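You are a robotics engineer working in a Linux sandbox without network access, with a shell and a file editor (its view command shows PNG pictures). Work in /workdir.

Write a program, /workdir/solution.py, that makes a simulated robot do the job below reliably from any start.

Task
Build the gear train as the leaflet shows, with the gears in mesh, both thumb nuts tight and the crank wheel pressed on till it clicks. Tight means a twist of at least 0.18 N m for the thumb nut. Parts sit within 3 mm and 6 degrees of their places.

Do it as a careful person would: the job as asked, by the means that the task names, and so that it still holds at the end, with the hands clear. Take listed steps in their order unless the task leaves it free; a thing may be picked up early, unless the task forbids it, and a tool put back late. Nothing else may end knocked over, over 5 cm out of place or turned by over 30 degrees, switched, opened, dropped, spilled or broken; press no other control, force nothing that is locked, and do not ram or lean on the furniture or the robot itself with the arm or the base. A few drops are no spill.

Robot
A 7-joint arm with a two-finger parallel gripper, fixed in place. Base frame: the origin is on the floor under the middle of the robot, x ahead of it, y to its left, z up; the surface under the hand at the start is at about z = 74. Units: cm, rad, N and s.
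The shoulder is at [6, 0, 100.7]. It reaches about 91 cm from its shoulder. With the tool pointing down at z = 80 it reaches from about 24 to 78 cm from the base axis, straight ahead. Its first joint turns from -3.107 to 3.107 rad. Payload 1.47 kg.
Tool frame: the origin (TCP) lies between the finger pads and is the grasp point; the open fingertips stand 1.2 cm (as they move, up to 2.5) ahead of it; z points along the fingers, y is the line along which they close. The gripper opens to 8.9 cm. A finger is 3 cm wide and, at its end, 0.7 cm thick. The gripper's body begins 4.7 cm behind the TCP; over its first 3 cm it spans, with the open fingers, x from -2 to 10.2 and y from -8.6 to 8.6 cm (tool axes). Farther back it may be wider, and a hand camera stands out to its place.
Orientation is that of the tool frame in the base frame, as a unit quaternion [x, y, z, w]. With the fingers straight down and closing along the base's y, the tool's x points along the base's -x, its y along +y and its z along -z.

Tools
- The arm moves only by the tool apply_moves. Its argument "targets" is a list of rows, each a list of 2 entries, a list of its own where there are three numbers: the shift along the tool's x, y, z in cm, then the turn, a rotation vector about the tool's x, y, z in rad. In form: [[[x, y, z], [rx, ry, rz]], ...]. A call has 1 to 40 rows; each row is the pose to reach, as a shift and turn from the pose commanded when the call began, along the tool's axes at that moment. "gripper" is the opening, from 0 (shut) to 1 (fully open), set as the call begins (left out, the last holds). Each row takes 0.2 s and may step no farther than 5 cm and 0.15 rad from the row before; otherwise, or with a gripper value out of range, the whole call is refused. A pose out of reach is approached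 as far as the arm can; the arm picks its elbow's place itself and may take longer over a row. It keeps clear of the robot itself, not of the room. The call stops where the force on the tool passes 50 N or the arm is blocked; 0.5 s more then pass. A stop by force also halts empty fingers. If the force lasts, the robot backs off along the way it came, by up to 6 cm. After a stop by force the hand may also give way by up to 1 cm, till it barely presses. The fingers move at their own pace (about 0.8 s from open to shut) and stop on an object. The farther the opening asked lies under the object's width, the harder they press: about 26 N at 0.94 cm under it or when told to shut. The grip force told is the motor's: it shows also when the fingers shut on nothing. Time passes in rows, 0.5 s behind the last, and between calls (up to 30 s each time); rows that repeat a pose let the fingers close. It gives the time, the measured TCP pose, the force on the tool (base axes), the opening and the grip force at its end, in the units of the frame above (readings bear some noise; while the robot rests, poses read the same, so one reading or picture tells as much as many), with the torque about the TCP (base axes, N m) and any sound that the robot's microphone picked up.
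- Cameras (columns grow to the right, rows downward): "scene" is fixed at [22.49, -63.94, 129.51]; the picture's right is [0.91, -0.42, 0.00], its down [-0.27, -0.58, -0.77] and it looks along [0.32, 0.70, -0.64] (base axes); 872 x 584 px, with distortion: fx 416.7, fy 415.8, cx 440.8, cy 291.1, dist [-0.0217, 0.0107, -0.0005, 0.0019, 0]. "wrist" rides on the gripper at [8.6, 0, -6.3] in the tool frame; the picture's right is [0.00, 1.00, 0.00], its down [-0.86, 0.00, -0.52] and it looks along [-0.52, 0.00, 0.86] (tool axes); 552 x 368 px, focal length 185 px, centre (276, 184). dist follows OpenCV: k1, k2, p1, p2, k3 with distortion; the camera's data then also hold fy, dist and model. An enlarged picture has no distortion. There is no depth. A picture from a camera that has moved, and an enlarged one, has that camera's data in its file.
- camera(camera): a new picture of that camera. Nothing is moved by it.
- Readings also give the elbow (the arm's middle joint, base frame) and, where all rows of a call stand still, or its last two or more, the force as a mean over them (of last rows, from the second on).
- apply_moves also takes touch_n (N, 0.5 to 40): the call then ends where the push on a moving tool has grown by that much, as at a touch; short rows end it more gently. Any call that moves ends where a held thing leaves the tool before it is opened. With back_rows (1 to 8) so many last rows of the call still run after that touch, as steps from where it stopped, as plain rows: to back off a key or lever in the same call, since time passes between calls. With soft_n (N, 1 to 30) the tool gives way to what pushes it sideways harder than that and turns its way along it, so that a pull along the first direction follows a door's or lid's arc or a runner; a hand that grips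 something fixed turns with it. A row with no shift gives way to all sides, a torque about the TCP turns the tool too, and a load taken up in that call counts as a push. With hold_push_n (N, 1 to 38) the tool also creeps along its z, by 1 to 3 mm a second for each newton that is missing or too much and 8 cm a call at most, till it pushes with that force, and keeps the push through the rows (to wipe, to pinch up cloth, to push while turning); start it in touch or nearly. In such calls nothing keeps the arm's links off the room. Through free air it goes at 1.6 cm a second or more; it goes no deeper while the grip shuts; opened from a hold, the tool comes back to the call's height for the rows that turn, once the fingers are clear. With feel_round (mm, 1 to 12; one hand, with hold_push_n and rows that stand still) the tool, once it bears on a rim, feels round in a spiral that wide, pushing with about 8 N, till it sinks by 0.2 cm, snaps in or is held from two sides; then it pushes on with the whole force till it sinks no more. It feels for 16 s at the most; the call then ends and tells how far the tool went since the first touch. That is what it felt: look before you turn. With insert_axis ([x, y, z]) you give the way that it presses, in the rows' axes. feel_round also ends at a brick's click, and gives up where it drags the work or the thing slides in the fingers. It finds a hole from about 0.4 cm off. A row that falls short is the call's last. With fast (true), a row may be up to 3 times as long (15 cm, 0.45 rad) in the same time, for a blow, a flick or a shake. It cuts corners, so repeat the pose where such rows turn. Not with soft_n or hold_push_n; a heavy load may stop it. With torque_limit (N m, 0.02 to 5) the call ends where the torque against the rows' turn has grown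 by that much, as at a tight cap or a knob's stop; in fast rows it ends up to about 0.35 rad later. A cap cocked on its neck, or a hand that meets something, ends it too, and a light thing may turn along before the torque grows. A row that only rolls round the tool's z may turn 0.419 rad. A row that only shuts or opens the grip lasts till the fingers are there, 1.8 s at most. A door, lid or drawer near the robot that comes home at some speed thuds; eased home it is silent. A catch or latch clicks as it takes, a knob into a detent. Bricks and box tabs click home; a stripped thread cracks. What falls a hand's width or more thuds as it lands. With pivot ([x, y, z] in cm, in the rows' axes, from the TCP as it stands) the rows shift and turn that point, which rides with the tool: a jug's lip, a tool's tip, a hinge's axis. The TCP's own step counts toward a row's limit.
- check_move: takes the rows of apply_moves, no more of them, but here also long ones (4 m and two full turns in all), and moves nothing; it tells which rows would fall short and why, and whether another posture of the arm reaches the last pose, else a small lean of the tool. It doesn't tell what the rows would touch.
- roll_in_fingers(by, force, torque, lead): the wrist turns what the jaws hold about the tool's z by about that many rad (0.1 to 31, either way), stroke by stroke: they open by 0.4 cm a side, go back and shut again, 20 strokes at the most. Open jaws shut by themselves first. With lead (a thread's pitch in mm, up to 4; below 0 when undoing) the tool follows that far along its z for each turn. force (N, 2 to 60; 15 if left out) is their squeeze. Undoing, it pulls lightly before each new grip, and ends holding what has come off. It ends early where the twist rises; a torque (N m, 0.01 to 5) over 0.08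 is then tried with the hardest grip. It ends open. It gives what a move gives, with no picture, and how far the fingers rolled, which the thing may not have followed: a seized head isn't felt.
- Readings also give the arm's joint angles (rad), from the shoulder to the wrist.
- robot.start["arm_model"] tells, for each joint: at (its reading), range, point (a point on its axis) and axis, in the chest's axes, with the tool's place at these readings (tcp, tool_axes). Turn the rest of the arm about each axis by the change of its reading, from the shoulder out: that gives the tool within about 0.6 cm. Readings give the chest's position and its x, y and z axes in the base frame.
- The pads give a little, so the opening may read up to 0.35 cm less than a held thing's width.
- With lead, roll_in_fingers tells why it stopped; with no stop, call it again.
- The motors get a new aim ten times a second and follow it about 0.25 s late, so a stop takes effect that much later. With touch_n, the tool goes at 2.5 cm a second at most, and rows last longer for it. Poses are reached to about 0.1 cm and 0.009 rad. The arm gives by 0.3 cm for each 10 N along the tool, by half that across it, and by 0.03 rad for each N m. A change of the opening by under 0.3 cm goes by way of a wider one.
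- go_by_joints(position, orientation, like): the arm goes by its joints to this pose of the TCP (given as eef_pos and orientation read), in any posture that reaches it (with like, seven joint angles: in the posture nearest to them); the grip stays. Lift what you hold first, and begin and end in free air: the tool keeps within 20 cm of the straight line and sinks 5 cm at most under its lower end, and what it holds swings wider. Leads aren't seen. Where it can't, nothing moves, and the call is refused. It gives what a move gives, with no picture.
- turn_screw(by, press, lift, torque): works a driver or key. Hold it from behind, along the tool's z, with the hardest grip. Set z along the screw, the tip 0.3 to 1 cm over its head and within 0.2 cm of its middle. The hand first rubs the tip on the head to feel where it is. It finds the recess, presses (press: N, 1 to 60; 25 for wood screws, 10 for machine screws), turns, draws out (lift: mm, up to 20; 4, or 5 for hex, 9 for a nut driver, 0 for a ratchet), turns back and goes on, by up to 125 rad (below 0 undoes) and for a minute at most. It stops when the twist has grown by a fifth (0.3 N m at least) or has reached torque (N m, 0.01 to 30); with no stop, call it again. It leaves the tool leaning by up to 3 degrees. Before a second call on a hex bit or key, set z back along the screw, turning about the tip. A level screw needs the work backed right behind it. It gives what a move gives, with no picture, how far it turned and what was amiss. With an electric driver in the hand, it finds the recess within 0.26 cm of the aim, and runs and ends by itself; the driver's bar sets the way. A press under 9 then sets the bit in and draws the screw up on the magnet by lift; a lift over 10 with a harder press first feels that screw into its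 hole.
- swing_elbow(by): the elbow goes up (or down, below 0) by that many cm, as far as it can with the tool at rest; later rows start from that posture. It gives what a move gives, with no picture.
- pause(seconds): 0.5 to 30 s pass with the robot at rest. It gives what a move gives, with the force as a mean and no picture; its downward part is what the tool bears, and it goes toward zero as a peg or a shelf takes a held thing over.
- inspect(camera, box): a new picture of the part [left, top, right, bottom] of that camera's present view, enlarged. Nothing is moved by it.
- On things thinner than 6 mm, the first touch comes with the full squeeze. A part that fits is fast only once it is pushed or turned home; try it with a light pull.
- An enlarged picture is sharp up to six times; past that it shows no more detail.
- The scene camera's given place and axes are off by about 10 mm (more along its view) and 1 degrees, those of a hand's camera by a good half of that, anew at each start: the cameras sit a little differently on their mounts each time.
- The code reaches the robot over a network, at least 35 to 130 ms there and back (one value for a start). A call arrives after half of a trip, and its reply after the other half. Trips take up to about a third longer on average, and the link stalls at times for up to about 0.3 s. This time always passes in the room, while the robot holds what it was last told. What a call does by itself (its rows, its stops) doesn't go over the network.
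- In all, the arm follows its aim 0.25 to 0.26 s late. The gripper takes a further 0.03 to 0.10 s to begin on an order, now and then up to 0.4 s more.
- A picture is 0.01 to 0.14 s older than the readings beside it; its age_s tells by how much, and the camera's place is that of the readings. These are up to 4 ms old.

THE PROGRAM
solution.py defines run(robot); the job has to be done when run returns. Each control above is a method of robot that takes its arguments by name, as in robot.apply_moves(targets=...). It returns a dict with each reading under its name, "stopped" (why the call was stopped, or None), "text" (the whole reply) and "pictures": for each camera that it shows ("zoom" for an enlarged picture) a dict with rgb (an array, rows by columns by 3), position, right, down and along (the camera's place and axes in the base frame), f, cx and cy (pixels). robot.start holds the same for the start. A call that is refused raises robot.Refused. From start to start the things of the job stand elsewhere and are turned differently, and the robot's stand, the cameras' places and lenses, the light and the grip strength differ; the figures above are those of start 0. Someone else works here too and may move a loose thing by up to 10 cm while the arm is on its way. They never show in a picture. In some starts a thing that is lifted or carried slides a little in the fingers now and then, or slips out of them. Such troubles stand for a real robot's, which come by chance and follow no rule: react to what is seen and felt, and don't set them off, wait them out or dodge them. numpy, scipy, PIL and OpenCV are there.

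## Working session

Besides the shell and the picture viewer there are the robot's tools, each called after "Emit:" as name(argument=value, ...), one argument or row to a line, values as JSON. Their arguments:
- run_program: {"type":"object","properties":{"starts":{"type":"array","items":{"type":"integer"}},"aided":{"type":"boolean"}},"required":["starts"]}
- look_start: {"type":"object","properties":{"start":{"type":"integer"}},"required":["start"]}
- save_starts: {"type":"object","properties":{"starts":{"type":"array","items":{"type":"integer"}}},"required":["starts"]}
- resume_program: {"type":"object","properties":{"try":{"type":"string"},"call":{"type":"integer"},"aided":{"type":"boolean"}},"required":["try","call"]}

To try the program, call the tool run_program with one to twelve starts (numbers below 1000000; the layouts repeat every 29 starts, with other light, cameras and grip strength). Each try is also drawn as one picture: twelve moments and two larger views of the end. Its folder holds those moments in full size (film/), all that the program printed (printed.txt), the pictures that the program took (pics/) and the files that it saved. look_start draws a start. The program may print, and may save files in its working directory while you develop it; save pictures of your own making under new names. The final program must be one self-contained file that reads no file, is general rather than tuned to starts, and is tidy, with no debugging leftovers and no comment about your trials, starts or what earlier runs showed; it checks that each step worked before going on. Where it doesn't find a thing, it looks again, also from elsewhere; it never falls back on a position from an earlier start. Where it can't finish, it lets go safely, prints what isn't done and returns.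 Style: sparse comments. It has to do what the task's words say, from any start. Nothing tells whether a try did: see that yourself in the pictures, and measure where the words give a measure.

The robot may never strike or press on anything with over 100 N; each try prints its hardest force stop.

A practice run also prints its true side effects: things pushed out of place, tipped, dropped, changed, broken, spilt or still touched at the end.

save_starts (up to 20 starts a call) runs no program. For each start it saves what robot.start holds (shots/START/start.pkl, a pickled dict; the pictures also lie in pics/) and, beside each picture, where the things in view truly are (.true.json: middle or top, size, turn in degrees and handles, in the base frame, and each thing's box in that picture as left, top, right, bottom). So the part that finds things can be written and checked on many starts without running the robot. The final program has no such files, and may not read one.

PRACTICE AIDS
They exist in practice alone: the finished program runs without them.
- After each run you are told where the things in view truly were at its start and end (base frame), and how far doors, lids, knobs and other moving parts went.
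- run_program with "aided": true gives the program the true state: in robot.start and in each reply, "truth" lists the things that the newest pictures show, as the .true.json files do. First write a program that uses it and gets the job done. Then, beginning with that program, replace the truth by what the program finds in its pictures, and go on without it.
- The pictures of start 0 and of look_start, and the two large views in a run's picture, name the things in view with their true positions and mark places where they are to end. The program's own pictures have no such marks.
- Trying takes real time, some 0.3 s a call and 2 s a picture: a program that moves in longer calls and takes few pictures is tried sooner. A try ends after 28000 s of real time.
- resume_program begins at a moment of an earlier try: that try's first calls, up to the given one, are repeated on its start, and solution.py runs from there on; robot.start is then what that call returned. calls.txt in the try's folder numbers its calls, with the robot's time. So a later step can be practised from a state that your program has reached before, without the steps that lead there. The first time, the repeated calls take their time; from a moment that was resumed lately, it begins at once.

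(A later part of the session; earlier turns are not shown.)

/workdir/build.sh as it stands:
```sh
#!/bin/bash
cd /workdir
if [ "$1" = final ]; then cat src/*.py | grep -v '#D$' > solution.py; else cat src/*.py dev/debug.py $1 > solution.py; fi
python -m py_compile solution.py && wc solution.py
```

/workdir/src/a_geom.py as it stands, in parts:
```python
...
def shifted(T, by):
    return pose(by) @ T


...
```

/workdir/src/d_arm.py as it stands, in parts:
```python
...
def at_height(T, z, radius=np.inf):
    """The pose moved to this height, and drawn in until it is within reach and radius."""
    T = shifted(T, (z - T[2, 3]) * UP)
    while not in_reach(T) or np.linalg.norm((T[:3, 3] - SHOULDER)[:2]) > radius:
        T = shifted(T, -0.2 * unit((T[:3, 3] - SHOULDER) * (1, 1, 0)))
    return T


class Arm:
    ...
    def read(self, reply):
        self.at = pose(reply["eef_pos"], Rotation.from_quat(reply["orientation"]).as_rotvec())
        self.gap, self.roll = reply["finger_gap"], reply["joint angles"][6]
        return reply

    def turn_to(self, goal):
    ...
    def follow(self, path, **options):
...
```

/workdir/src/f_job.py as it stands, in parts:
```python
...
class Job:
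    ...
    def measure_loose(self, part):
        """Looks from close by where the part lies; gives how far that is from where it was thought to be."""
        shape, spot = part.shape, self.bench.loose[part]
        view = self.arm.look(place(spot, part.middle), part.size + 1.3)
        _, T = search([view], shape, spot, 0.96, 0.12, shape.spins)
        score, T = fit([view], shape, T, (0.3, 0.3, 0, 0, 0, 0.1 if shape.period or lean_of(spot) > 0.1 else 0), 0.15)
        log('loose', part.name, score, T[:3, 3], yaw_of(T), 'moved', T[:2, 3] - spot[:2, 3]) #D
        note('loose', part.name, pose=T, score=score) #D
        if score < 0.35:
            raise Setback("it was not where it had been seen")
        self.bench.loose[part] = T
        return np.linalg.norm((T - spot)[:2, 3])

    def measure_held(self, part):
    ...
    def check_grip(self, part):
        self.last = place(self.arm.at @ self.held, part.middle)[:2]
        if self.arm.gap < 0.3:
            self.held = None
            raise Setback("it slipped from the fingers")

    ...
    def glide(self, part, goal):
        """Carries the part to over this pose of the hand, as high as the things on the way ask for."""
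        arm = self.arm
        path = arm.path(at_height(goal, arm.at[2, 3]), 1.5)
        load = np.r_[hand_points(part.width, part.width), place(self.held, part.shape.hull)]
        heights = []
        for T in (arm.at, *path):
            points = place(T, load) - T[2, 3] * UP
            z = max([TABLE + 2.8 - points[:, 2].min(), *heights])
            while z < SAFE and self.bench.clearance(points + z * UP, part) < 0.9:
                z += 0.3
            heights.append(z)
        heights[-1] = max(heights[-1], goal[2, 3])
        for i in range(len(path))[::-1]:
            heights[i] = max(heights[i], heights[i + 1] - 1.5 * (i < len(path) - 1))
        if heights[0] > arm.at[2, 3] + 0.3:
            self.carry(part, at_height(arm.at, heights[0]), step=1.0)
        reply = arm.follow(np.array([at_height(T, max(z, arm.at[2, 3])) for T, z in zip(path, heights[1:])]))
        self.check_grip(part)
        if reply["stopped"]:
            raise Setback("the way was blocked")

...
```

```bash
            if self.measure_loose(part) < 0.25 and attempt:
                break
            heading = heading_of(tool)
        if arm.move(tool, step=0.3, touch_n=5)["stopped"] and arm.at[2, 3] > tool[2, 3] + 0.35:
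            raise Setback("the fingers met something")
        arm.settle(tool, 0.15)
        arm.grip(0)
        if abs(arm.gap - part.width) > 0.4:
            log('BAD GRIP', arm.gap) #D
            arm.grip(opening)
            raise Setback("the fingers did not get hold of it")
        self.held = as_gripped(part, inv(arm.at) @ bench.loose.pop(part))

    def let_go(self, part, spare):
        self.arm.grip(self.arm.gap + spare)
        self.held = None
        self.arm.rise(max(TABLE + 12, self.arm.at[2, 3] + 4))

    def set_down(self, part):
        tool = self.bench.plan_set_down(part, self.held, self.arm.at)
        if tool is None:
            tool = at_height(self.arm.at, TABLE + 2.5)
        else:
            self.glide(part, tool)
            self.carry(part, shifted(tool, 1.2 * UP), step=1.0)
        self.carry(part, shifted(tool, -0.25 * UP), step=0.15, touch_n=3)
        self.let_go(part, 1.4)

    def take_upright(self, part):
        """Takes the part so that it can go on its pin; one that has tipped over is stood up first."""
        for _ in range(4):
            upright = lean_of(self.bench.loose[part]) < 0.01
            self.pick(part)
            if upright:
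                return
            self.set_down(part)
            if not self.examine(part, self.last):
                break
        raise Setback("it could not be stood up")

    # Assembling.

    def seat_of(self, part):
        """Where the held part has to come to rest; a gear is turned so that its teeth meet the gaps of its driver."""
        arm, bench = self.arm, self.bench
        spot = place(bench.base, (part.along, 0, part.seat))
        if part.shape is BRIDGE:
            return flat(spot, yaw_of(bench.base))
        yaw = yaw_of(arm.at @ self.held) + self.heading_for(part) - heading_of(arm.at)
        if part.shape in (DOUBLE, SINGLE):
            driver = bench.built[PARTS[PARTS.index(part) - 1]]
            meshed = yaw_of(bench.base) + np.pi / 25 - 0.4 * wrap(yaw_of(driver), 2 * np.pi / 10)
            yaw += wrap(meshed - yaw, 2 * np.pi / 25)
        return flat(spot, yaw)

    def over(self, part, seat, foot):
        """The hand's pose that holds the part's foot at this height over its seat."""
        return shifted(seat, (foot - part.seat) * UP) @ inv(self.held)

    def on_pin(self, part):
        off = (inv(self.bench.base) @ self.arm.at @ self.held)[:2, 3] - (part.along, 0)
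        return np.linalg.norm(off) < 0.35 and self.foot() < part.entry - 0.3

    def bring(self, part):
        """Carries the part over its pin, and measures both there."""
        for _ in range(3):
            was = self.bench.base
            self.glide(part, self.over(part, self.seat_of(part), PIN_TOPS + 0.6))
            self.measure_base(part)
            if np.linalg.norm((self.bench.base - was)[:2, 3]) < 1:
                break
        self.measure_held(part)
        if abs(self.arm.gap - part.width) > 0.4:
            raise Setback("it has shifted in the fingers")

    def lower(self, part, push=8):
        """Straight down until the part meets something."""
        goal = shifted(self.arm.at, (part.seat - 0.12 - 0.03 * push - self.foot()) * UP)
        reply = self.carry(part, goal, step=0.15, touch_n=push)
        self.clicked |= part.shape is CRANK and any(sound in reply["text"] for sound in ("snap", "click"))
        log('lowered', part.name, 'foot', self.foot(), 'seat', part.seat, 'entry', part.entry) #D

    def put_on(self, part):
        if self.on_pin(part):
            self.lower(part)
            if self.foot() < part.seat + 0.3:
                return
        for miss in ((0, 0), (0, 0), (0.12, 0), (-0.12, 0), (0, 0.12), (0, -0.12)):
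            self.bring(part)
            seat = shifted(self.seat_of(part), self.bench.base[:3, :2] @ miss)
            long = part.shape is BRIDGE
            self.arm.settle(self.over(part, seat, part.entry + 0.5), 0.05 + 0.02 * long, STUDS[0] * long)
            self.check_grip(part)
            self.lower(part)
            for turn in (0.06, 0.06, 0.06, -0.24) * (part.shape in (DOUBLE, SINGLE)):
                if part.seat + 0.3 < self.foot() < part.entry - 1:
                    seat = seat @ flat((0, 0, 0), turn)
                    self.carry(part, self.over(part, seat, self.foot() + 0.25))
                    self.lower(part)
            if self.foot() < part.seat + 0.3:
                return
        raise Setback("it would not go onto its pin")

    def press(self, part):
        for push in (14, 18):
            if not self.clicked:
                self.carry(part, shifted(self.arm.at, 0.2 * UP))
                self.lower(part, push)

    def tighten(self, part):
        arm = self.arm
        waist = place(arm.at @ self.held, part.waist * UP)
        arm.grip(part.width + 1.2)
        self.held = None
        arm.settle(hand(waist + (fingertip(part.width) - 0.5) * UP, heading_of(arm.at)), 0.06)
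        for _ in range(5):
            reply = arm.read(self.robot.roll_in_fingers(by=31, lead=1.0, torque=0.25))
            log('rolled', arm.at[:3, 3], reply) #D
            if reply["stopped"]:
                break
        if "torque" not in (reply["stopped"] or ""):
            raise Setback("it did not come tight")
        arm.rise(TABLE + 12)
        arm.move(hand(arm.at[:3, 3], self.heading_for(part)))

    def mount(self, part):
        if part not in self.bench.loose:
            self.locate(part)
        self.take_upright(part)
        self.put_on(part)
        if part.shape is CRANK:
            self.press(part)
        if part.shape is NUT:
            self.tighten(part)
        else:
            self.let_go(part, 0.8)
        self.check_seat(part)

    def free_hand(self, part):
        """Puts down whatever is still held and lifts the hand clear."""
        if self.held is not None:
            try:
                self.set_down(part)
            except (Setback, self.robot.Refused):
                self.let_go(part, 1.4)
        self.bench.loose.pop(part, None)
        self.arm.rise(SAFE)

    def build(self):
        """Mounts the parts in their order; gives what stood in the way, if anything did."""
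        self.get_bearings()
        for part in PARTS:
            setbacks = []
            while part not in self.bench.built:
                try:
                    log('=====', part.name, len(setbacks)) #D
                    self.mount(part)
                except (Setback, self.robot.Refused) as setback:
                    log('SETBACK', part.name, setback) #D
                    setbacks.append(str(setback))
                    self.free_hand(part)
                    if len(setbacks) == 8 or setbacks.count("it was not found") == 2:
                        raise Setback(f"{part.name}: {setback}")


def run(robot):
    job = Job(robot)
    try:
        job.build()
        print("The gear train is built." if job.clicked else "Built, but the crank wheel was not heard to click.")
    except (Setback, robot.Refused) as setback:
        undone = ", ".join(part.name for part in PARTS if part not in job.bench.built)
        print(f"Stopped ({setback}). Not mounted: {undone}.")
    job.arm.rise(SAFE + 5)
E
cat >> dev/debug.py <<'E'
_run = run
def run(robot):
    try: _run(robot)
    finally:
        dump()
        print('\n'.join(l[:150] for l in LOG if l.startswith(('SETBACK', 'SLID', 'REFUSED', 'BAD'))))
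E
./build.sh && cd dev && cat > w1.py <<'E'
from lib import *
for k in map(int,sys.argv[1:]):
    S,_=load(k); sv=[v for v in mkviews(S) if v.tag=='survey']; t0=time.time(); base_candidates(sv); print('time',time.time()-t0)
    V,B,things=calibrated(k); sv=[v for v in V if v.tag=='survey']
    print('=====',k); t0=time.time()
    b=Bench(); b.base=B; b.find_furniture(sv); b.find_parts(sv,PARTS); print('time',time.time()-t0)
    for p in PARTS:
        if p not in b.loose: print('MISSING',p.name); continue
        T=b.loose[p]; t=min([t for t in things if t['name'] in p.name],key=lambda t:np.hypot(*(t['centre'][:2]-T[:2,3])))
        d=T[:3,3]-[*t['centre'][:2],t['foot_top_z'][0]]
        if abs(d).max()>.3: print('OFF',p.name,d)
        t0=time.time(); b.plan_grip(p,T,yaw_of(B)+np.pi*(p.along>0))
E
python w1.py 12 5 2>&1 | cut -c1-210
```

```text
 1363  8206 65674 solution.py
base candidates ((0.662 [58.7  8.3 74. ] 1.580) (0.229 [60.1  8.3 74. ] -1.563) (0.402 [58.55 11.8  74.  ] 1.580) (0.446 [61.  38.4 74. ] 0.000) (0.325 [58.8   3.35 74.  ] 1.600))
time 4.447432518005371
===== 12
trays (([60.962 32.916] -0.001) ([ 62.418 -17.199] 0.054)) leaflet ([78.807  6.975] 1.567)
found bridge plate ((0.744 [ 62.728 -22.214  74.4  ]) (0.405 [ 60.701 -22.301  74.4  ]) (0.317 [ 55.669 -55.598  74.   ]))
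found drive pinion ((0.869 [74.8   4.85 74.  ]))
found yellow double gear ((0.974 [40.4 18.4 74. ]) (0.774 [ 71.  -21.8  74.4]) (0.701 [ 54.4 -22.4  74.4]))
found red double gear ((1.181 [44.2 27.2 74. ]) (0.803 [ 87.2 -54.   74. ]) (0.659 [ 79.  -53.6  74. ]))
found blue output gear ((1.295 [69.  37.2 74.4]))
found crank wheel ((0.687 [ 68.242 -12.892  74.4  ]))
found first thumb nut ((0.759 [47.866  5.007 74.   ]) (0.757 [40.025  2.311 74.   ]))
found second thumb nut ((0.757 [40.025  2.311 74.   ]))
found long spacer ((0.635 [66.469 22.283 74.   ]))
found short spacer ((0.721 [44.685 35.922 74.   ]))
time 34.497819900512695
grip short spacer [44.685 35.922 74.   ] 0.000 ([1.57 0.   0.   0.   0.   1.4 ] back 0.250 room 1.378 cost 0.000)
grip long spacer [66.469 22.283 74.   ] 0.000 ([ 1.57  0.    0.   -1.    0.    1.4 ] back 0.000 room 0.630 cost 1.779)
grip drive pinion [74.8   4.85 74.  ] 0.000 ([4.712 0.    0.    0.    0.    1.4  ] back 0.000 room 1.374 cost 0.000)
grip yellow double gear [40.4 18.4 74. ] 0.000 ([4.712 0.    0.    0.    0.    1.4  ] back 0.340 room 4.607 cost 0.000)
grip red double gear [44.2 27.2 74. ] 0.000 ([6.806 0.    0.    0.    0.    1.4  ] back 0.340 room 1.135 cost 0.157)
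grip blue output gear [69.  37.2 74.4] 0.000 ([6.457 0.    0.    0.    0.1   0.7  ] back 0.489 room 0.725 cost 2.813)
grip bridge plate [ 62.728 -22.214  74.4  ] 0.000 ([0.044 0.    0.    0.    0.    1.4  ] back 0.350 room 0.965 cost 0.229)
grip first thumb nut [47.866  5.007 74.   ] 0.000 ([4.712 0.    0.    0.    0.    1.4  ] back 0.000 room 1.653 cost 0.000)
grip second thumb nut [40.025  2.311 74.   ] 0.000 ([1.57 0.   0.   0.   0.   1.4 ] back 0.000 room 3.018 cost 0.000)
grip crank wheel [ 68.242 -12.892  74.4  ] 0.000 ([4.712 0.    0.    0.    0.    1.4  ] back 0.100 room 2.348 cost 0.000)
base candidates ((0.605 [57.85  8.7  74.  ] 1.580) (0.231 [58.4  38.85 74.  ] 3.140) (0.206 [55.95  8.1  74.  ] 1.600) (0.291 [58.    3.45 74.  ] 1.580) (0.360 [57.75 13.8  74.  ] 1.580))
time 4.968382358551025
===== 5
trays (([60.968 32.99 ] -0.001) ([ 62.95  -16.271] 0.116)) leaflet ([80.464  8.179] 1.571)
found bridge plate ((0.648 [ 63.535 -21.239  74.4  ]) (0.372 [ 61.398 -21.467  74.4  ]) (0.361 [ 64.983 -21.082  74.4  ]))
found drive pinion ((0.688 [42.95  6.6  74.  ]))
found yellow double gear ((1.295 [53.2 37.2 74.4]) (0.724 [ 71.8 -20.2  74.4]) (0.644 [73.2  5.6 74. ]))
found red double gear ((1.280 [72.8 18.  74. ]) (0.790 [ 87.  -54.2  74. ]) (0.540 [ 79. -54.  74.]))
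found blue output gear ((1.299 [69.  37.2 74.4]))
found crank wheel ((0.550 [ 68.498 -11.594  74.4  ]))
found first thumb nut ((0.694 [44.278 -0.534 74.   ]) (0.588 [73.717  5.569 74.   ]))
found second thumb nut ((0.588 [73.717  5.569 74.   ]))
found long spacer ((0.658 [43.803 40.575 74.   ]))
found short spacer ((0.588 [76.683 10.656 74.   ]))
time 36.67170715332031
grip short spacer [76.683 10.656 74.   ] 0.000 ([ 2.268  0.     0.     0.    -0.05   1.4  ] back 0.325 room 0.817 cost 0.605)
grip long spacer [43.803 40.575 74.   ] 0.000 ([1.57 0.   0.   0.   0.   1.4 ] back 0.000 room 2.209 cost 0.000)
grip drive pinion [42.95  6.6  74.  ] 0.000 ([4.711 0.    0.    0.    0.    1.4  ] back 0.000 room 4.404 cost 0.000)
grip yellow double gear [53.2 37.2 74.4] 0.000 ([9.424 0.    0.    0.    0.    1.4  ] back 0.340 room 0.615 cost 0.574)
OFF red double gear [-0.3 -0.3  0. ]
grip red double gear [72.8 18.  74. ] 0.000 ([1.57 0.   0.   0.   0.   1.4 ] back 0.340 room 2.766 cost 0.000)
grip blue output gear [69.  37.2 74.4] 0.000 ([6.456 0.    0.    0.    0.1   1.4  ] back 0.489 room 0.590 cost 2.762)
grip bridge plate [ 63.535 -21.239  74.4  ] 0.000 ([0.107 0.    0.    0.    0.    1.4  ] back 0.350 room 0.986 cost 0.219)
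grip first thumb nut [44.278 -0.534 74.   ] 0.000 ([4.711 0.    0.    0.    0.    1.4  ] back 0.000 room 4.438 cost 0.000)
grip second thumb nut [73.717  5.569 74.   ] 0.000 ([1.57 0.   0.   0.   0.   1.4 ] back 0.000 room 2.589 cost 0.000)
grip crank wheel [ 68.498 -11.594  74.4  ] 0.000 ([4.711 0.    0.    0.    0.    1.4  ] back 0.100 room 2.275 cost 0.000)
```

```bash
cd /workdir && python - <<'E'
s=open('src/f_job.py').read()
s=s.replace('''        return np.linalg.norm((T - spot)[:2, 3])
''','''        return (T - spot)[:3, 3]
''')
s=s.replace('''            if self.measure_loose(part) < 0.25 and attempt:
                break
''','''            off = self.measure_loose(part)
            tool = shifted(tool, off)
            if attempt and np.linalg.norm(off) < 0.25:
                break
''')
open('src/f_job.py','w').write(s)
E
./build.sh
```

```text
 1365  8213 65734 solution.py
```

Emit:
run_program(
  starts=[1,4],
  aided=true,
)

```text
start 1: the program ran to its end; ended at 746 s after 303 calls; force stops 0; side effects: none; picture: runs/014_start1/film.png
truly, at the start (base frame, cm): short spacer middle [46.8, 9.5, 74.5], turned 74.0 degrees; long spacer middle [42.5, -11.1, 74.9], turned -125.0 degrees; drive pinion middle [75.5, -10.7, 76.7], turned -176.0 degrees; yellow double gear middle [53.1, 17.2, 75.3], turned -88.0 degrees; red double gear middle [38.9, 7.9, 74.9], turned 173.0 degrees; blue output gear middle [68.9, 17.2, 75.0], turned -85.0 degrees; bridge plate middle [62.0, -42.0, 74.8], turned -1.0 degrees; thumb nut middle [46.1, -3.2, 74.7], turned 105.0 degrees; thumb nut middle [72.2, -2.7, 74.7], turned 154.0 degrees; crank wheel middle [74.6, -18.5, 75.5], turned -45.0 degrees; gear train base middle [58.0, -12.0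, 77.3], turned -90.0 degrees; fittings tray middle [62.0, -37.0, 74.6], turned -90.0 degrees; gear tray middle [61.0, 13.0, 74.6], turned -90.0 degrees
truly, at the end (base frame, cm): drive pinion middle [57.9, -6.6, 78.1], turned -175.0 degrees; yellow double gear middle [58.0, -10.3, 76.3], turned 2.0 degrees; red double gear middle [58.0, -13.8, 77.2], turned 175.0 degrees; blue output gear middle [57.9, -17.4, 77.9], turned 18.0 degrees; bridge plate middle [58.0, -12.0, 79.0], turned -90.0 degrees; thumb nut middle [58.0, -2.4, 80.1], turned 89.0 degrees; thumb nut middle [57.9, -21.6, 80.1], turned 133.0 degrees; crank wheel middle [58.0, -6.6, 81.5], turned -45.0 degrees; gear train base middle [57.9, -12.0, 77.3], turned -90.0 degrees; gear tray middle [61.0, 13.0, 74.6], turned -90.0 degrees; gear train leaflet middle [90.0, -12.0, 87.3], turned -90.0 degrees; fittings tray middle [62.0, -37.0, 74.6], turned -90.0 degrees
The gear train is built.

start 4: the program ran to its end; ended at 1080 s after 458 calls; force stops 0; side effects: none; picture: runs/014_start4/film.png
truly, at the start (base frame, cm): short spacer middle [45.7, 30.0, 74.5], turned 36.0 degrees; long spacer middle [48.9, 3.4, 74.9], turned -77.0 degrees; drive pinion middle [73.3, 8.3, 76.7], turned -168.0 degrees; yellow double gear middle [40.1, 33.6, 74.9], turned -173.0 degrees; red double gear middle [61.0, 37.2, 75.3], turned -90.0 degrees; blue output gear middle [68.9, 37.2, 75.0], turned -85.0 degrees; bridge plate middle [61.1, -21.7, 74.8], turned -7.0 degrees; thumb nut middle [40.4, 10.4, 74.7], turned -96.0 degrees; thumb nut middle [69.4, 19.1, 74.7], turned 85.0 degrees; crank wheel middle [68.1, -13.5, 75.9], turned -165.0 degrees; gear train base middle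 [58.0, 8.0, 77.3], turned -90.0 degrees; fittings tray middle [61.7, -16.8, 74.6], turned -97.0 degrees
truly, at the end (base frame, cm): drive pinion middle [58.0, 13.3, 78.1], turned -175.0 degrees; yellow double gear middle [58.0, 9.7, 76.3], turned -170.0 degrees; red double gear middle [57.9, 6.1, 77.2], turned -90.0 degrees; blue output gear middle [58.0, 2.5, 77.9], turned -4.0 degrees; bridge plate middle [58.0, 7.9, 79.0], turned -90.0 degrees; thumb nut middle [58.0, 17.5, 80.1], turned -115.0 degrees; thumb nut middle [57.9, -1.7, 80.1], turned 62.0 degrees; crank wheel middle [58.0, 13.3, 81.5], turned -167.0 degrees; gear train base middle [58.0, 7.9, 77.3], turned -90.0 degrees; gear tray middle [61.0, 33.0, 74.6], turned -90.0 degrees; gear train leaflet middle [88.0, 20.5, 87.3], turned -88.0 degrees; fittings tray middle [61.7, -16.8, 74.6], turned -97.0 degrees
The gear train is built.
SETBACK red double gear it was not where it had been seen
SETBACK red double gear the way was blocked
SETBACK bridge plate it slipped from the fingers
SLID
```

```bash
cd /workdir && cp solution.py dev/sol_014.py; grep -v '^  move' runs/014_start4/log.txt | sed -n '/===== red double gear 0/,/===== blue/p' | cut -c1-230; echo; grep -B6 -A3 'way was blocked' runs/014_start4/log.txt | cut -c1-330
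```

```text
===== red double gear 0
grip red double gear [61.  37.2 74.4] 0.000 ([7.155 0.    0.    0.    0.    1.4  ] back 0.340 room 0.954 cost 0.105)
loose red double gear 0.760 [61.006 37.2   74.4  ] 0.934 moved [ 0.006 -0.   ]
    truth 48 red double gear (61.000 37.200 75.300) yaw -90.000 tilt 0 (74.400 76.200)
grip red double gear [61.006 37.2   74.4  ] 0.000 ([0.872 0.    0.    0.    0.    1.4  ] back 0.340 room 0.954 cost 0.000)
loose red double gear 0.053 [61.96  36.862 74.4  ] 2.188 moved [ 0.954 -0.337]
    truth 49 red double gear (56.400 34.900 75.400) yaw -90.000 tilt 2 (74.400 76.400)
SETBACK red double gear it was not where it had been seen
===== red double gear 1
base candidates ((0.754 [58.    7.85 74.  ] 1.560) (0.387 [58.   4.3 74. ] 1.580) (0.427 [58. 12. 74.] 1.560) (0.249 [ 59.5  -23.15  74.  ] -0.123) (0.268 [58.55  7.9  74.  ] -1.563))
trays (([60.967 32.907] -0.001) ([ 61.662 -16.802] 3.028)) leaflet ([78.771 20.132] 1.599)
found bridge plate ((0.774 [ 61.114 -21.798  74.4  ]) (0.421 [ 62.508 -21.972  74.4  ]) (0.365 [ 40.041 -53.618  74.   ]))
found blue output gear ((1.294 [68.8 37.2 74.4]))
found crank wheel ((0.675 [ 68.109 -13.529  74.4  ]))
found first thumb nut ((0.735 [40.323 10.354 74.   ]) (0.684 [69.349 19.052 74.   ]))
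found second thumb nut ((0.684 [69.349 19.052 74.   ]))
found red double gear ((1.272 [53.8 33.6 74.4]) (0.807 [ 89.8 -54.4  74. ]) (0.612 [ 81.8 -54.2  74. ]))
novel ((5.202 [54.  33.2]) (3.963 [56.4  8.8]) (3.651 [57.2 10. ]) (2.112 [ 86.8 -58. ]) (1.255 [ 52. -58.]) (0.736 [55.6  6.4])) last [61.  37.2]
  hunt red double gear [53.8 33.6] rough 0.593 (0.415 0.458 0.199 0.205 0.186 0.204 0.205 0.204)
examined red double gear 0.711 [53.85  33.631 74.356] axis [-0.002 -0.001  1.   ]
    truth 70 red double gear (53.900 33.600 75.300) yaw -90.000 tilt 0 (74.400 76.200)
grip red double gear [53.85  33.631 74.4  ] 0.000 ([6.807 0.    0.    0.    0.    1.4  ] back 0.340 room 1.088 cost 0.157)
loose red double gear 0.768 [53.881 33.642 74.4  ] 2.203 moved [0.031 0.011]
    truth 71 red double gear (53.900 33.600 75.300) yaw -90.000 tilt 0 (74.400 76.200)
grip red double gear [53.881 33.642 74.4  ] 0.000 ([0.524 0.    0.    0.    0.    1.4  ] back 0.340 room 1.114 cost 0.000)
loose red double gear 0.692 [53.892 33.619 74.4  ] 2.204 moved [ 0.011 -0.023]
    truth 72 red double gear (53.900 33.600 75.300) yaw -90.000 tilt 0 (74.400 76.200)
SETBACK red double gear the way was blocked
set down red double gear tilt 0.000 8.474 [42.675  0.668 76.34 ]
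===== red double gear 2
base candidates ((0.717 [58.   7.9 74. ] 1.580) (0.374 [58.  4. 74.] 1.560) (0.180 [55.75  7.75 74.  ] 1.640) (0.281 [58.55  7.9  74.  ] -1.563) (0.218 [ 59.85 -24.65  74.  ] 3.000))
trays (([61.051 32.96 ] -0.002) ([ 61.691 -16.812] 3.026)) leaflet ([78.834 20.125] 1.599)
found bridge plate ((0.729 [ 61.137 -21.796  74.4  ]) (0.397 [ 62.502 -21.969  74.4  ]) (0.356 [ 59.711 -21.617  74.4  ]))
found blue output gear ((1.293 [69.  37.  74.4]))
found crank wheel ((0.653 [ 68.132 -13.532  74.4  ]))
found first thumb nut ((0.640 [69.428 19.047 74.   ]) (0.611 [40.405 10.348 74.   ]))
found second thumb nut ((0.611 [40.405 10.348 74.   ]))
found red double gear ((1.244 [52.8 12.4 74. ]) (0.804 [ 89.8 -54.6  74. ]) (0.593 [ 82.2 -54.   74. ]))
novel ((5.008 [52.4 12.4]) (4.530 [55.6  9.2]) (2.728 [ 51.2 -58. ]) (1.847 [ 85.6 -56.8]) (1.380 [ 74.8 -57.2]) (0.393 [ 50.8 -23.2])) last [42.726  0.886]
  hunt red double gear [52.8 12.4] rough 0.581 (0.276 0.280 0.257 0.343 0.167 0.161 0.128 0.115)
examined red double gear 0.621 [52.684 12.358 74.828] axis [-0.327 -0.001  0.945]
    truth 93 red double gear (52.400 12.300 75.700) yaw -35.000 tilt 19 (73.600 77.700)
grip red double gear [52.684 12.358 74.828] 0.333 ([ 0.004  0.     0.    -1.    -0.     1.4  ] back 0.000 room 0.702 cost 1.918)
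loose red double gear 0.692 [52.678 12.341 74.828] -3.090 moved [-0.006 -0.017]
    truth 94 red double gear (52.400 12.300 75.700) yaw -35.000 tilt 19 (73.600 77.700)
grip red double gear [52.678 12.341 74.828] 0.333 ([ 0.004  0.     0.    -1.    -0.     1.4  ] back 0.000 room 0.707 cost 1.683)
loose red double gear 0.640 [52.674 12.345 74.828] -3.093 moved [-0.004  0.004]
    truth 95 red double gear (52.400 12.300 75.700) yaw -35.000 tilt 19 (73.600 77.700)
set down red double gear tilt -0.150 8.444 [44.901  1.282 76.568]
  hunt red double gear [45.265  0.71 ] rough 0.610 (0.310 0.330 0.292 0.321 0.197 0.231 0.327 0.255)
examined red double gear 0.715 [45.37   0.51  74.023] axis [-0.    -0.001  1.   ]
    truth 98 red double gear (45.400 0.500 74.900) yaw -95.000 tilt 0 (74.000 75.800)
grip red double gear [45.37  0.51 74.  ] 0.000 ([1.57 0.   0.   0.   0.   1.4 ] back 0.340 room 3.337 cost 0.000)
loose red double gear 0.770 [45.379  0.522 74.   ] 2.108 moved [0.009 0.012]
    truth 99 red double gear (45.400 0.500 74.900) yaw -95.000 tilt 0 (74.000 75.800)
grip red double gear [45.379  0.522 74.   ] 0.000 ([1.57 0.   0.   0.   0.   1.4 ] back 0.340 room 3.329 cost 0.000)
loose red double gear 0.720 [45.377  0.505 74.   ] 2.109 moved [-0.002 -0.017]
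    truth 100 red double gear (45.400 0.500 74.900) yaw -95.000 tilt 0 (74.000 75.800)
base 0.872 [57.988  7.946 74.   ] 1.572 moved [-0.035  0.02 ]
    truth 101 gear train base (58.000 8.000 77.300) yaw -90.000 tilt 0 (74.000 80.600)
held red double gear firm 0.625 [0.033 0.023 2.38 ] slid 0.625 [0.036 0.023 2.378] pitch 0.000 was [0.035 0.    2.38 ] world [58.122  6.094 81.32 ] 2.127
    truth 102 red double gear (58.100 6.100 82.200) yaw -94.000 tilt 0 (81.300 83.100)
lowered red double gear foot 3.090 seat 2.350 entry 5.900
lowered red double gear foot 2.330 seat 2.350 entry 5.900
base 0.893 [58.011  7.951 74.   ] 1.569 moved [0.023 0.005]
    truth 103 gear train base (58.000 8.000 77.300) yaw -90.000 tilt 0 (74.000 80.600)
seated red double gear 0.673 [ 0.019 -0.     0.014] 2.193
    truth 104 red double gear (58.000 6.200 77.200) yaw -90.000 tilt 0 (76.300 78.100)
===== blue output gear 0

loose red double gear 0.692 [53.892 33.619 74.4  ] 2.204 moved [ 0.011 -0.023]
    truth 72 red double gear (53.900 33.600 75.300) yaw -90.000 tilt 0 (74.400 76.200)
  move [53.892 33.619 76.751] 11 {'touch_n': 5} err [-0.112 -0.029 -0.121] [0.003 0.003 0.   ] F [0.1, -0.8, 0.2] gap 6.8 t 311.2 
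  move [53.892 33.619 76.751] 2 {} err [-0.032 -0.099 -0.041] [0.003 0.003 0.   ] F [0.9, 0.7, 0.0] gap 6.8 t 312.2 
  move [53.88  33.52  79.141] 4 {} err [-0.01   0.03  -0.121] [-0. -0.  0.] F [0.8, -0.2, -0.7] gap 5.4 t 315.5 
  move [57.97   6.073 84.241] 20 {} err [-0.64   4.117  0.079] [-0.004  0.    -0.151] F [-0.8, -2.0, -1.0] gap 2.88 t 319.5 stopped in row 18: the held thing left the tool; the commanded pose is now the measured one
SETBACK red double gear the way was blocked
set down red double gear tilt 0.000 8.474 [42.675  0.668 76.34 ]
  move [42.675  0.668 84.32 ] 13 {} err [0.025 0.162 0.02 ] [ 0.003 -0.001  0.005] F [0.3, 0.1, -0.5] gap 0.02 t 325.6 
  move [42.69  0.82 88.34] 3 {} err [ 0.01 -0.02 -0.03] [ 0. -0.  0.] F [0.1, -0.8, 0.2] gap 1.39 t 327.8 
```

```bash
cd /workdir && sed -n '/===== bridge plate 0/,/===== first/p' runs/014_start4/log.txt | grep -v "^  move.*{'gripper\|^found" | cut -c1-230
```

```text
===== bridge plate 0
grip bridge plate [ 61.137 -21.796  74.4  ] 0.000 ([6.158 0.    0.    0.    0.    1.4  ] back 0.350 room 0.973 cost 0.254)
  move [58.15  2.3  89.  ] 3 {} err [-0.18  0.06 -0.03] [-0. -0. -0.] F [0.4, 0.8, 0.5] gap 6.19 t 525.3 
loose bridge plate 0.855 [ 61.129 -21.764  74.4  ] 3.018 moved [-0.008  0.033]
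    truth 111 bridge plate (61.100 -21.700 74.800) yaw -7.000 tilt 0 (74.400 75.200)
grip bridge plate [ 61.129 -21.764  74.4  ] 0.000 ([6.159 0.    0.    0.    0.    1.4  ] back 0.350 room 1.003 cost 0.000)
  move [ 61.129 -21.764  79.057] 3 {} err [ 0.001  0.064 -0.057] [0.004 0.002 0.008] F [-0.6, 0.0, 0.0] gap 3.78 t 531.2 
loose bridge plate 0.767 [ 61.121 -21.76   74.4  ] 3.019 moved [-0.008  0.003]
    truth 112 bridge plate (61.100 -21.700 74.800) yaw -7.000 tilt 0 (74.400 75.200)
  move [ 61.121 -21.76   77.057] 8 {'touch_n': 5} err [ 0.059 -0.1    0.113] [-0.002 -0.006 -0.002] F [0.9, -0.5, 0.1] gap 3.78 t 533.6 
  move [ 61.19  -21.86   79.592] 4 {} err [-0.04   0.06  -0.232] [-0.  0. -0.] F [0.4, -0.4, 0.0] gap 0.01 t 536.7 stopped in row 4: the held thing left the tool; the commanded pose is now the measured one
SETBACK bridge plate it slipped from the fingers
  move [ 61.15 -21.8   83.36] 3 {} err [ 0.12 -0.12 -0.09] [-0.  0. -0.] F [0.0, -0.3, -0.2] gap 0.01 t 537.9 
  move [ 61.27 -21.92  89.  ] 3 {} err [ 0.01 -0.01  0.11] [-0.  0. -0.] F [0.4, 0.1, -0.4] gap 0.01 t 539.2 
===== bridge plate 1
  move [ 50. -27. 107.] 2 {} err [-0.02  0.    0.07] [-0.002 -0.002  0.   ] F [-0.3, -0.3, 0.2] gap 8.85 t 545.2 
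  move [ 50.   0. 107.] 2 {} err [ 0.03 -0.02  0.06] [ 0.001 -0.006  0.002] F [0.0, -0.3, 0.3] gap 8.85 t 550.8 
base candidates ((0.764 [58.  8. 74.] 1.560) (0.424 [58.   12.15 74.  ] 1.580) (0.340 [58.   4.3 74. ] 1.560) (0.246 [59.45  8.   74.  ] -1.563) (0.259 [59.4 12.1 74. ] -1.563))
trays (([61.057 32.953] -0.000) ([ 61.708 -16.776] 3.027)) leaflet ([78.886 20.186] 1.599)
novel ((6.089 [56.4  5.6]) (2.999 [56.8 10.8]) (2.795 [ 86.8 -58. ]) (2.509 [ 51.2 -58. ]) (1.574 [57.2  1.2]) (1.442 [ 59.2 -22. ])) last [ 61.07  -21.794]
  hunt bridge plate [ 61.037 -22.195] rough 0.736 (0.713 0.324 0.456 0.289 0.284 0.242 0.380 0.391)
examined bridge plate 0.814 [ 61.005 -22.165  74.338] axis [-0.002 -0.01   1.   ]
    truth 133 bridge plate (61.000 -22.200 74.800) yaw -8.000 tilt 0 (74.400 75.200)
grip bridge plate [ 61.005 -22.165  74.4  ] 0.000 ([6.143 0.    0.    0.    0.    1.4  ] back 0.350 room 0.611 cost 0.612)
loose bridge plate 0.832 [ 60.971 -22.191  74.4  ] 3.002 moved [-0.035 -0.026]
    truth 134 bridge plate (61.000 -22.200 74.800) yaw -8.000 tilt 0 (74.400 75.200)
grip bridge plate [ 60.971 -22.191  74.4  ] 0.000 ([6.144 0.    0.    0.    0.    1.4  ] back 0.350 room 0.590 cost 0.438)
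  move [ 60.971 -22.191  79.057] 3 {} err [-0.221 -0.069 -0.127] [-0.002 -0.004 -0.003] F [-0.1, -0.4, 0.5] gap 3.8 t 641.5 
  move [ 60.971 -22.191  79.057] 2 {} err [0.059 0.021 0.083] [-0.002 -0.004 -0.003] F [-0.4, -0.3, 0.9] gap 3.8 t 642.4 
loose bridge plate 0.804 [ 60.984 -22.218  74.4  ] 3.002 moved [ 0.013 -0.027]
    truth 135 bridge plate (61.000 -22.200 74.800) yaw -8.000 tilt 0 (74.400 75.200)
  move [ 60.984 -22.218  77.057] 8 {'touch_n': 5} err [ 0.156 -0.012  0.073] [ 0.002  0.004 -0.003] F [0.3, 0.1, -0.3] gap 3.8 t 644.8 
  move [ 60.984 -22.218  77.057] 2 {} err [ 0.036 -0.042  0.033] [0.002 0.004 0.007] F [-0.1, 0.2, 0.1] gap 3.8 t 645.8 
  move [ 61.02  -22.25   79.512] 4 {} err [-0.14   0.04  -0.032] [-0.  0.  0.] F [0.4, 0.1, -1.1] gap 2.39 t 648.3 
  move [58.055  7.946 84.612] 22 {} err [ 0.075  0.124 -0.092] [-0.007 -0.    -0.005] F [-0.2, 0.5, -1.0] gap 2.39 t 653.3 
base 0.903 [57.989  8.009 74.   ] 1.571 moved [-0.066  0.023]
    truth 136 gear train base (58.000 8.000 77.300) yaw -90.000 tilt 0 (74.000 80.600)
held bridge plate firm 0.680 [0.127 0.011 2.71 ] slid 0.794 [-0.01   0.012  2.832] pitch -0.004 was [-0.029  0.     2.71 ] world [58.119  7.936 81.811] 1.573
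SLID
    truth 137 bridge plate (58.100 8.100 82.100) yaw -90.000 tilt 0 (81.700 82.500)
  move [58.     7.997 84.132] 2 {} err [-0.     0.033  0.038] [-0.003 -0.     0.002] F [0.2, -0.5, 0.0] gap 2.39 t 654.7 
  move [58.     8.03  81.072] 22 {'touch_n': 8} err [ 0.05  -0.1    0.388] [ 0.006 -0.006  0.   ] F [-1.1, -0.3, -0.3] gap 2.39 t 659.7 stopped in row 22: the force on the tool changed by as much as was asked; the commanded pose n
lowered bridge plate foot 4.628 seat 4.600 entry 6.800
  move [58.05  7.93 85.46] 3 {} err [-0.01 -0.03  0.04] [-0.  0.  0.] F [1.1, 0.1, 0.1] gap 3.16 t 661.9 
base 0.902 [57.991  7.991 74.   ] 1.573 moved [ 0.003 -0.018]
    truth 138 gear train base (58.000 8.000 77.300) yaw -90.000 tilt 0 (74.000 80.600)
seated bridge plate 0.584 [-0.005 -0.068 -0.012] 1.573
    truth 139 bridge plate (58.100 7.900 79.000) yaw -90.000 tilt 0 (78.600 79.400)
===== first thumb nut 0
```

```bash
cd /workdir && python - <<'E'
s=open('src/f_job.py').read()
s=s.replace('''        if self.arm.gap < 0.3:
''','''        if self.arm.gap < 0.3 or "left the tool" in self.arm.stopped:
''')
s=s.replace('''        reply = arm.follow(np.array([at_height(T, max(z, arm.at[2, 3])) for T, z in zip(path, heights[1:])]))
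        self.check_grip(part)
        if reply["stopped"]:''','''        arm.follow(np.array([at_height(T, max(z, arm.at[2, 3])) for T, z in zip(path, heights[1:])]))
        self.check_grip(part)
        if arm.stopped:''')
s=s.replace('''            if reply["stopped"]:
                break
        if "torque" not in (reply["stopped"] or ""):''','''            if arm.stopped:
                break
        if "torque" not in arm.stopped:''')
open('src/f_job.py','w').write(s)
s=open('src/d_arm.py').read()
s=s.replace('''        self.gap, self.roll = reply["finger_gap"], reply["joint angles"][6]
''','''        self.gap, self.roll = reply["finger_gap"], reply["joint angles"][6]
        self.stopped = reply.get("stopped") or ""
''')
open('src/d_arm.py','w').write(s)
E
./build.sh final; ls -la --time-style=full-iso runs/014_start*/{solution.py,log.txt}; tail -1 runs/014_start*/log.txt
```

```text
 1302  7758 61665 solution.py
-rw-r--r-- 1 agent agent 38700 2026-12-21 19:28:50.196087717 +0000 runs/014_start1/log.txt
-rw-r--r-- 1 agent agent 65734 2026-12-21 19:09:10.693589964 +0000 runs/014_start1/solution.py
-rw-r--r-- 1 agent agent 51620 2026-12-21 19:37:03.178913363 +0000 runs/014_start4/log.txt
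-rw-r--r-- 1 agent agent 65734 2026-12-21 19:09:10.769069942 +0000 runs/014_start4/solution.pytail: option used in invalid context -- 1
```

Emit:
run_program(
  starts=[7,8,9,10,11,12],
)

```text
start 7: the program ran to its end; ended at 1243 s after 523 calls; force stops 0; side effects: none; picture: runs/015_start7/film.png
truly, at the start (base frame, cm): short spacer middle [52.0, 12.8, 74.5], turned -100.0 degrees; long spacer middle [45.8, 7.4, 74.9], turned -34.0 degrees; drive pinion middle [76.5, -6.4, 76.7], turned -165.0 degrees; yellow double gear middle [38.8, 13.8, 74.9], turned -35.0 degrees; red double gear middle [61.0, 27.2, 75.3], turned -90.0 degrees; blue output gear middle [68.9, 27.2, 75.0], turned -85.0 degrees; bridge plate middle [66.1, -44.7, 74.4], turned 160.0 degrees; thumb nut middle [38.3, -5.4, 74.7], turned 140.0 degrees; thumb nut middle [42.1, 2.8, 74.7], turned -31.0 degrees; crank wheel middle [74.2, -12.5, 75.5], turned 128.0 degrees; gear tray middle [61.0, 23.0, 74.6], turned -90.0 degrees
truly, at the end (base frame, cm): drive pinion middle [57.9, 3.4, 78.1], turned -165.0 degrees; yellow double gear middle [57.9, -0.2, 76.3], turned -31.0 degrees; red double gear middle [58.0, -3.8, 77.2], turned -56.0 degrees; blue output gear middle [58.0, -7.4, 77.9], turned 11.0 degrees; bridge plate middle [58.0, -2.1, 79.0], turned -90.0 degrees; thumb nut middle [57.9, 7.6, 80.1], turned 123.0 degrees; thumb nut middle [58.0, -11.6, 80.1], turned -48.0 degrees; crank wheel middle [74.2, -12.5, 75.5], turned 128.0 degrees; gear train base middle [57.9, -2.0, 77.3], turned -90.0 degrees; fittings tray middle [62.0, -27.0, 74.6], turned -90.0 degrees; gear tray middle [61.0, 23.0, 74.6], turned -90.0 degrees; gear train leaflet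 middle [90.0, -2.0, 87.3], turned -90.0 degrees
Stopped (second thumb nut: it was not where it had been seen). Not mounted: second thumb nut, crank wheel.

start 8: the program ran to its end; ended at 710 s after 284 calls; force stops 0; side effects: none; picture: runs/015_start8/film.png
truly, at the start (base frame, cm): short spacer middle [38.5, 15.4, 74.5], turned 161.0 degrees; long spacer middle [70.9, 5.1, 74.9], turned -142.0 degrees; drive pinion middle [77.2, 12.9, 76.7], turned -75.0 degrees; yellow double gear middle [44.0, 14.4, 74.9], turned 83.0 degrees; red double gear middle [41.1, 27.2, 74.9], turned 6.0 degrees; blue output gear middle [68.9, 27.2, 75.0], turned -85.0 degrees; bridge plate middle [61.1, -32.1, 74.8], turned -7.0 degrees; thumb nut middle [75.6, -13.3, 74.7], turned -94.0 degrees; thumb nut middle [59.8, -22.9, 75.1], turned -100.0 degrees; crank wheel middle [68.0, -23.8, 75.9], turned -165.0 degrees; gear tray middle [61.0, 23.0, 74.6], turned -90.0 degrees
truly, at the end (base frame, cm): yellow double gear middle [58.0, -0.2, 76.3], turned 130.0 degrees; red double gear middle [58.0, -3.8, 77.2], turned 9.0 degrees; blue output gear middle [58.0, -7.5, 77.9], turned -173.0 degrees; bridge plate middle [58.0, -2.0, 79.0], turned -90.0 degrees; thumb nut middle [58.0, -11.7, 80.1], turned -111.0 degrees; thumb nut middle [58.0, 7.5, 80.1], turned -119.0 degrees; crank wheel middle [58.0, 3.3, 81.5], turned -165.0 degrees; gear train base middle [58.0, -2.1, 77.3], turned -90.0 degrees; gear tray middle [61.0, 23.0, 74.6], turned -90.0 degrees; gear train leaflet middle [90.0, -2.0, 87.3], turned -90.0 degrees; fittings tray middle [61.6, -27.1, 74.6], turned -96.0 degrees
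The gear train is built.

start 9: the program ran to its end; ended at 712 s after 302 calls; force stops 0; side effects: none; picture: runs/015_start9/film.png
truly, at the start (base frame, cm): short spacer middle [46.4, 1.5, 74.5], turned -145.0 degrees; long spacer middle [45.9, -3.4, 74.9], turned 162.0 degrees; drive pinion middle [51.6, 7.3, 76.7], turned 17.0 degrees; yellow double gear middle [46.4, 26.2, 74.9], turned -3.0 degrees; red double gear middle [49.2, 16.1, 74.9], turned 17.0 degrees; blue output gear middle [73.9, 27.2, 75.0], turned -85.0 degrees; bridge plate middle [67.0, -32.0, 74.8], turned -1.0 degrees; thumb nut middle [80.7, -10.2, 74.7], turned 130.0 degrees; thumb nut middle [47.7, -15.4, 74.7], turned 166.0 degrees; crank wheel middle [78.4, 1.3, 75.5], turned -107.0 degrees; gear train base middle [63.0, -2.0, 77.3], turned -90.0 degrees; gear tray middle [66.0, 23.0, 74.6], turned -90.0 degrees
truly, at the end (base frame, cm): drive pinion middle [63.0, 3.4, 78.1], turned 17.0 degrees; yellow double gear middle [63.0, -0.2, 76.3], turned -3.0 degrees; red double gear middle [63.0, -3.9, 77.2], turned 62.0 degrees; blue output gear middle [63.0, -7.4, 77.9], turned -180.0 degrees; bridge plate middle [63.0, -2.0, 79.0], turned -90.0 degrees; thumb nut middle [62.9, -11.6, 80.1], turned -160.0 degrees; thumb nut middle [63.0, 7.6, 80.1], turned 145.0 degrees; crank wheel middle [63.0, 3.4, 81.5], turned -66.0 degrees; gear train base middle [63.0, -2.0, 77.3], turned -90.0 degrees; gear tray middle [66.0, 23.0, 74.6], turned -90.0 degrees; gear train leaflet middle [94.4, -4.2, 87.3], turned -92.0 degrees; fittings tray middle [67.0, -27.0, 74.6], turned -90.0 degrees
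The gear train is built.

start 10: the program ran to its end; ended at 796 s after 332 calls; force stops 0; side effects: none; picture: runs/015_start10/film.png
truly, at the start (base frame, cm): short spacer middle [41.2, 11.3, 74.5], turned -116.0 degrees; long spacer middle [47.1, 8.3, 74.9], turned 1.0 degrees; drive pinion middle [71.5, 5.4, 76.7], turned -61.0 degrees; yellow double gear middle [42.5, 26.0, 74.9], turned -173.0 degrees; red double gear middle [61.0, 37.2, 75.3], turned -90.0 degrees; blue output gear middle [68.9, 37.2, 75.0], turned -85.0 degrees; bridge plate middle [62.0, -22.0, 74.8], turned -1.0 degrees; thumb nut middle [53.5, -13.0, 75.1], turned -93.0 degrees; thumb nut middle [69.8, -5.7, 74.7], turned 25.0 degrees; crank wheel middle [42.9, -4.6, 75.5], turned -26.0 degrees; gear tray middle [61.0, 33.0, 74.6], turned -90.0 degrees; gear train base middle [58.0, 8.0, 77.3], turned -90.0 degrees
truly, at the end (base frame, cm): drive pinion middle [58.0, 13.4, 78.1], turned -61.0 degrees; yellow double gear middle [58.0, 9.8, 76.3], turned -174.0 degrees; red double gear middle [58.0, 6.2, 77.2], turned -56.0 degrees; blue output gear middle [58.0, 2.6, 77.9], turned -17.0 degrees; bridge plate middle [58.0, 8.0, 79.0], turned -90.0 degrees; thumb nut middle [58.0, 17.6, 80.1], turned -114.0 degrees; thumb nut middle [58.0, -1.6, 80.1], turned 5.0 degrees; crank wheel middle [58.0, 13.4, 81.5], turned -26.0 degrees; gear train base middle [58.0, 8.0, 77.3], turned -90.0 degrees; gear tray middle [61.0, 33.0, 74.6], turned -90.0 degrees; gear train leaflet middle [89.5, 5.8, 87.3], turned -91.0 degrees; fittings tray middle [62.0, -17.0, 74.6], turned -90.0 degrees
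The gear train is built.

start 11: the program ran to its end; ended at 714 s after 275 calls; force stops 0; side effects: none; picture: runs/015_start11/film.png
truly, at the start (base frame, cm): short spacer middle [77.0, 9.8, 74.5], turned 39.0 degrees; long spacer middle [42.3, 11.7, 74.9], turned -155.0 degrees; drive pinion middle [43.7, 23.2, 76.7], turned -31.0 degrees; yellow double gear middle [42.7, 31.3, 74.9], turned -162.0 degrees; red double gear middle [42.0, 42.5, 74.9], turned 16.0 degrees; blue output gear middle [73.3, 18.9, 74.6], turned 51.0 degrees; bridge plate middle [62.0, -22.0, 74.8], turned -1.0 degrees; thumb nut middle [43.4, 6.9, 74.7], turned 119.0 degrees; thumb nut middle [41.9, 17.2, 74.7], turned -5.0 degrees; crank wheel middle [71.4, -1.5, 75.5], turned -126.0 degrees; gear train base middle [58.0, 8.0, 77.3], turned -90.0 degrees; fittings tray middle [62.0, -17.0, 74.6], turned -90.0 degrees
truly, at the end (base frame, cm): drive pinion middle [58.0, 13.4, 78.1], turned -31.0 degrees; yellow double gear middle [57.9, 9.7, 76.3], turned -157.0 degrees; red double gear middle [58.0, 6.1, 77.2], turned 9.0 degrees; blue output gear middle [58.0, 2.5, 77.9], turned 58.0 degrees; bridge plate middle [58.0, 7.9, 79.0], turned -90.0 degrees; thumb nut middle [57.9, 17.5, 80.1], turned 99.0 degrees; thumb nut middle [58.0, -1.7, 80.1], turned -25.0 degrees; crank wheel middle [58.0, 13.4, 81.5], turned -126.0 degrees; gear train base middle [58.0, 7.9, 77.3], turned -90.0 degrees; gear tray middle [61.0, 33.0, 74.6], turned -90.0 degrees; gear train leaflet middle [90.0, 8.0, 87.3], turned -90.0 degrees; fittings tray middle [62.0, -17.0, 74.6], turned -90.0 degrees
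The gear train is built.

start 12: the program ran to its end; ended at 736 s after 286 calls; force stops 0; side effects: none; picture: runs/015_start12/film.png
truly, at the start (base frame, cm): short spacer middle [44.7, 35.9, 74.5], turned 75.0 degrees; long spacer middle [66.4, 22.3, 74.9], turned -78.0 degrees; drive pinion middle [74.8, 4.9, 76.7], turned 93.0 degrees; yellow double gear middle [40.5, 18.7, 74.9], turned 136.0 degrees; red double gear middle [44.3, 27.4, 74.9], turned 93.0 degrees; blue output gear middle [68.9, 37.2, 75.0], turned -85.0 degrees; bridge plate middle [62.7, -22.2, 74.8], turned 3.0 degrees; thumb nut middle [40.0, 2.3, 74.7], turned 97.0 degrees; thumb nut middle [47.9, 5.0, 74.7], turned 149.0 degrees; crank wheel middle [68.2, -12.9, 75.9], turned -155.0 degrees; gear tray middle [61.0, 33.0, 74.6], turned -90.0 degrees
truly, at the end (base frame, cm): drive pinion middle [58.0, 13.4, 78.1], turned 93.0 degrees; yellow double gear middle [57.9, 9.8, 76.3], turned 139.0 degrees; red double gear middle [58.0, 6.2, 77.2], turned 150.0 degrees; blue output gear middle [58.0, 2.6, 77.9], turned 1.0 degrees; bridge plate middle [58.0, 7.9, 79.0], turned -90.0 degrees; thumb nut middle [58.0, 17.6, 80.1], turned 75.0 degrees; thumb nut middle [58.0, -1.6, 80.1], turned 128.0 degrees; crank wheel middle [58.0, 13.4, 81.5], turned -155.0 degrees; gear train base middle [58.0, 8.0, 77.3], turned -90.0 degrees; gear tray middle [61.0, 33.0, 74.6], turned -90.0 degrees; gear train leaflet middle [88.1, 7.0, 87.3], turned -89.0 degrees; fittings tray middle [62.5, -17.2, 74.6], turned -87.0 degrees
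The gear train is built.
```

```bash
cd /workdir && ls runs/015_start7/pics | grep png | wc -l; grep -n 'roll_in\|inspect' runs/015_start7/calls.txt | awk -F: '{print $2 $3}' | cut -c1-110 | sed -n '92,135p'; ls -la --time-style=full-iso runs/015_start*/film.png | cut -c40-
```

```text
234
272 682.6 s inspect
273 682.7 s inspect
274 682.8 s inspect
275 682.9 s inspect
276 683.0 s inspect
279 690.8 s inspect
280 691.0 s inspect
281 691.1 s inspect
282 691.2 s inspect
283 691.3 s inspect
284 691.4 s inspect
287 729.0 s inspect
290 733.0 s inspect
293 737.1 s inspect
296 751.3 s inspect
300 757.5 s inspect
301 757.6 s inspect
302 757.7 s inspect
303 757.8 s inspect
304 757.9 s inspect
305 758.0 s inspect
308 760.5 s inspect
309 760.6 s inspect
310 760.7 s inspect
311 760.8 s inspect
312 760.9 s inspect
313 761.0 s inspect
316 768.8 s inspect
317 769.0 s inspect
318 769.1 s inspect
319 769.2 s inspect
320 769.3 s inspect
321 769.4 s inspect
324 806.9 s inspect
327 810.8 s inspect
330 814.9 s inspect
333 828.5 s inspect
337 834.4 s inspect
338 834.5 s inspect
339 834.6 s inspect
340 834.8 s inspect
341 834.9 s inspect
342 835.0 s inspect
346 839.9 s inspect
1-01 00:00:00.000000000 +0000 runs/015_start10/film.png
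1-01 00:00:00.000000000 +0000 runs/015_start11/film.png
1-01 00:00:00.000000000 +0000 runs/015_start12/film.png
1-01 00:00:00.000000000 +0000 runs/015_start7/film.png
1-01 00:00:00.000000000 +0000 runs/015_start8/film.png
1-01 00:00:00.000000000 +0000 runs/015_start9/film.png
```

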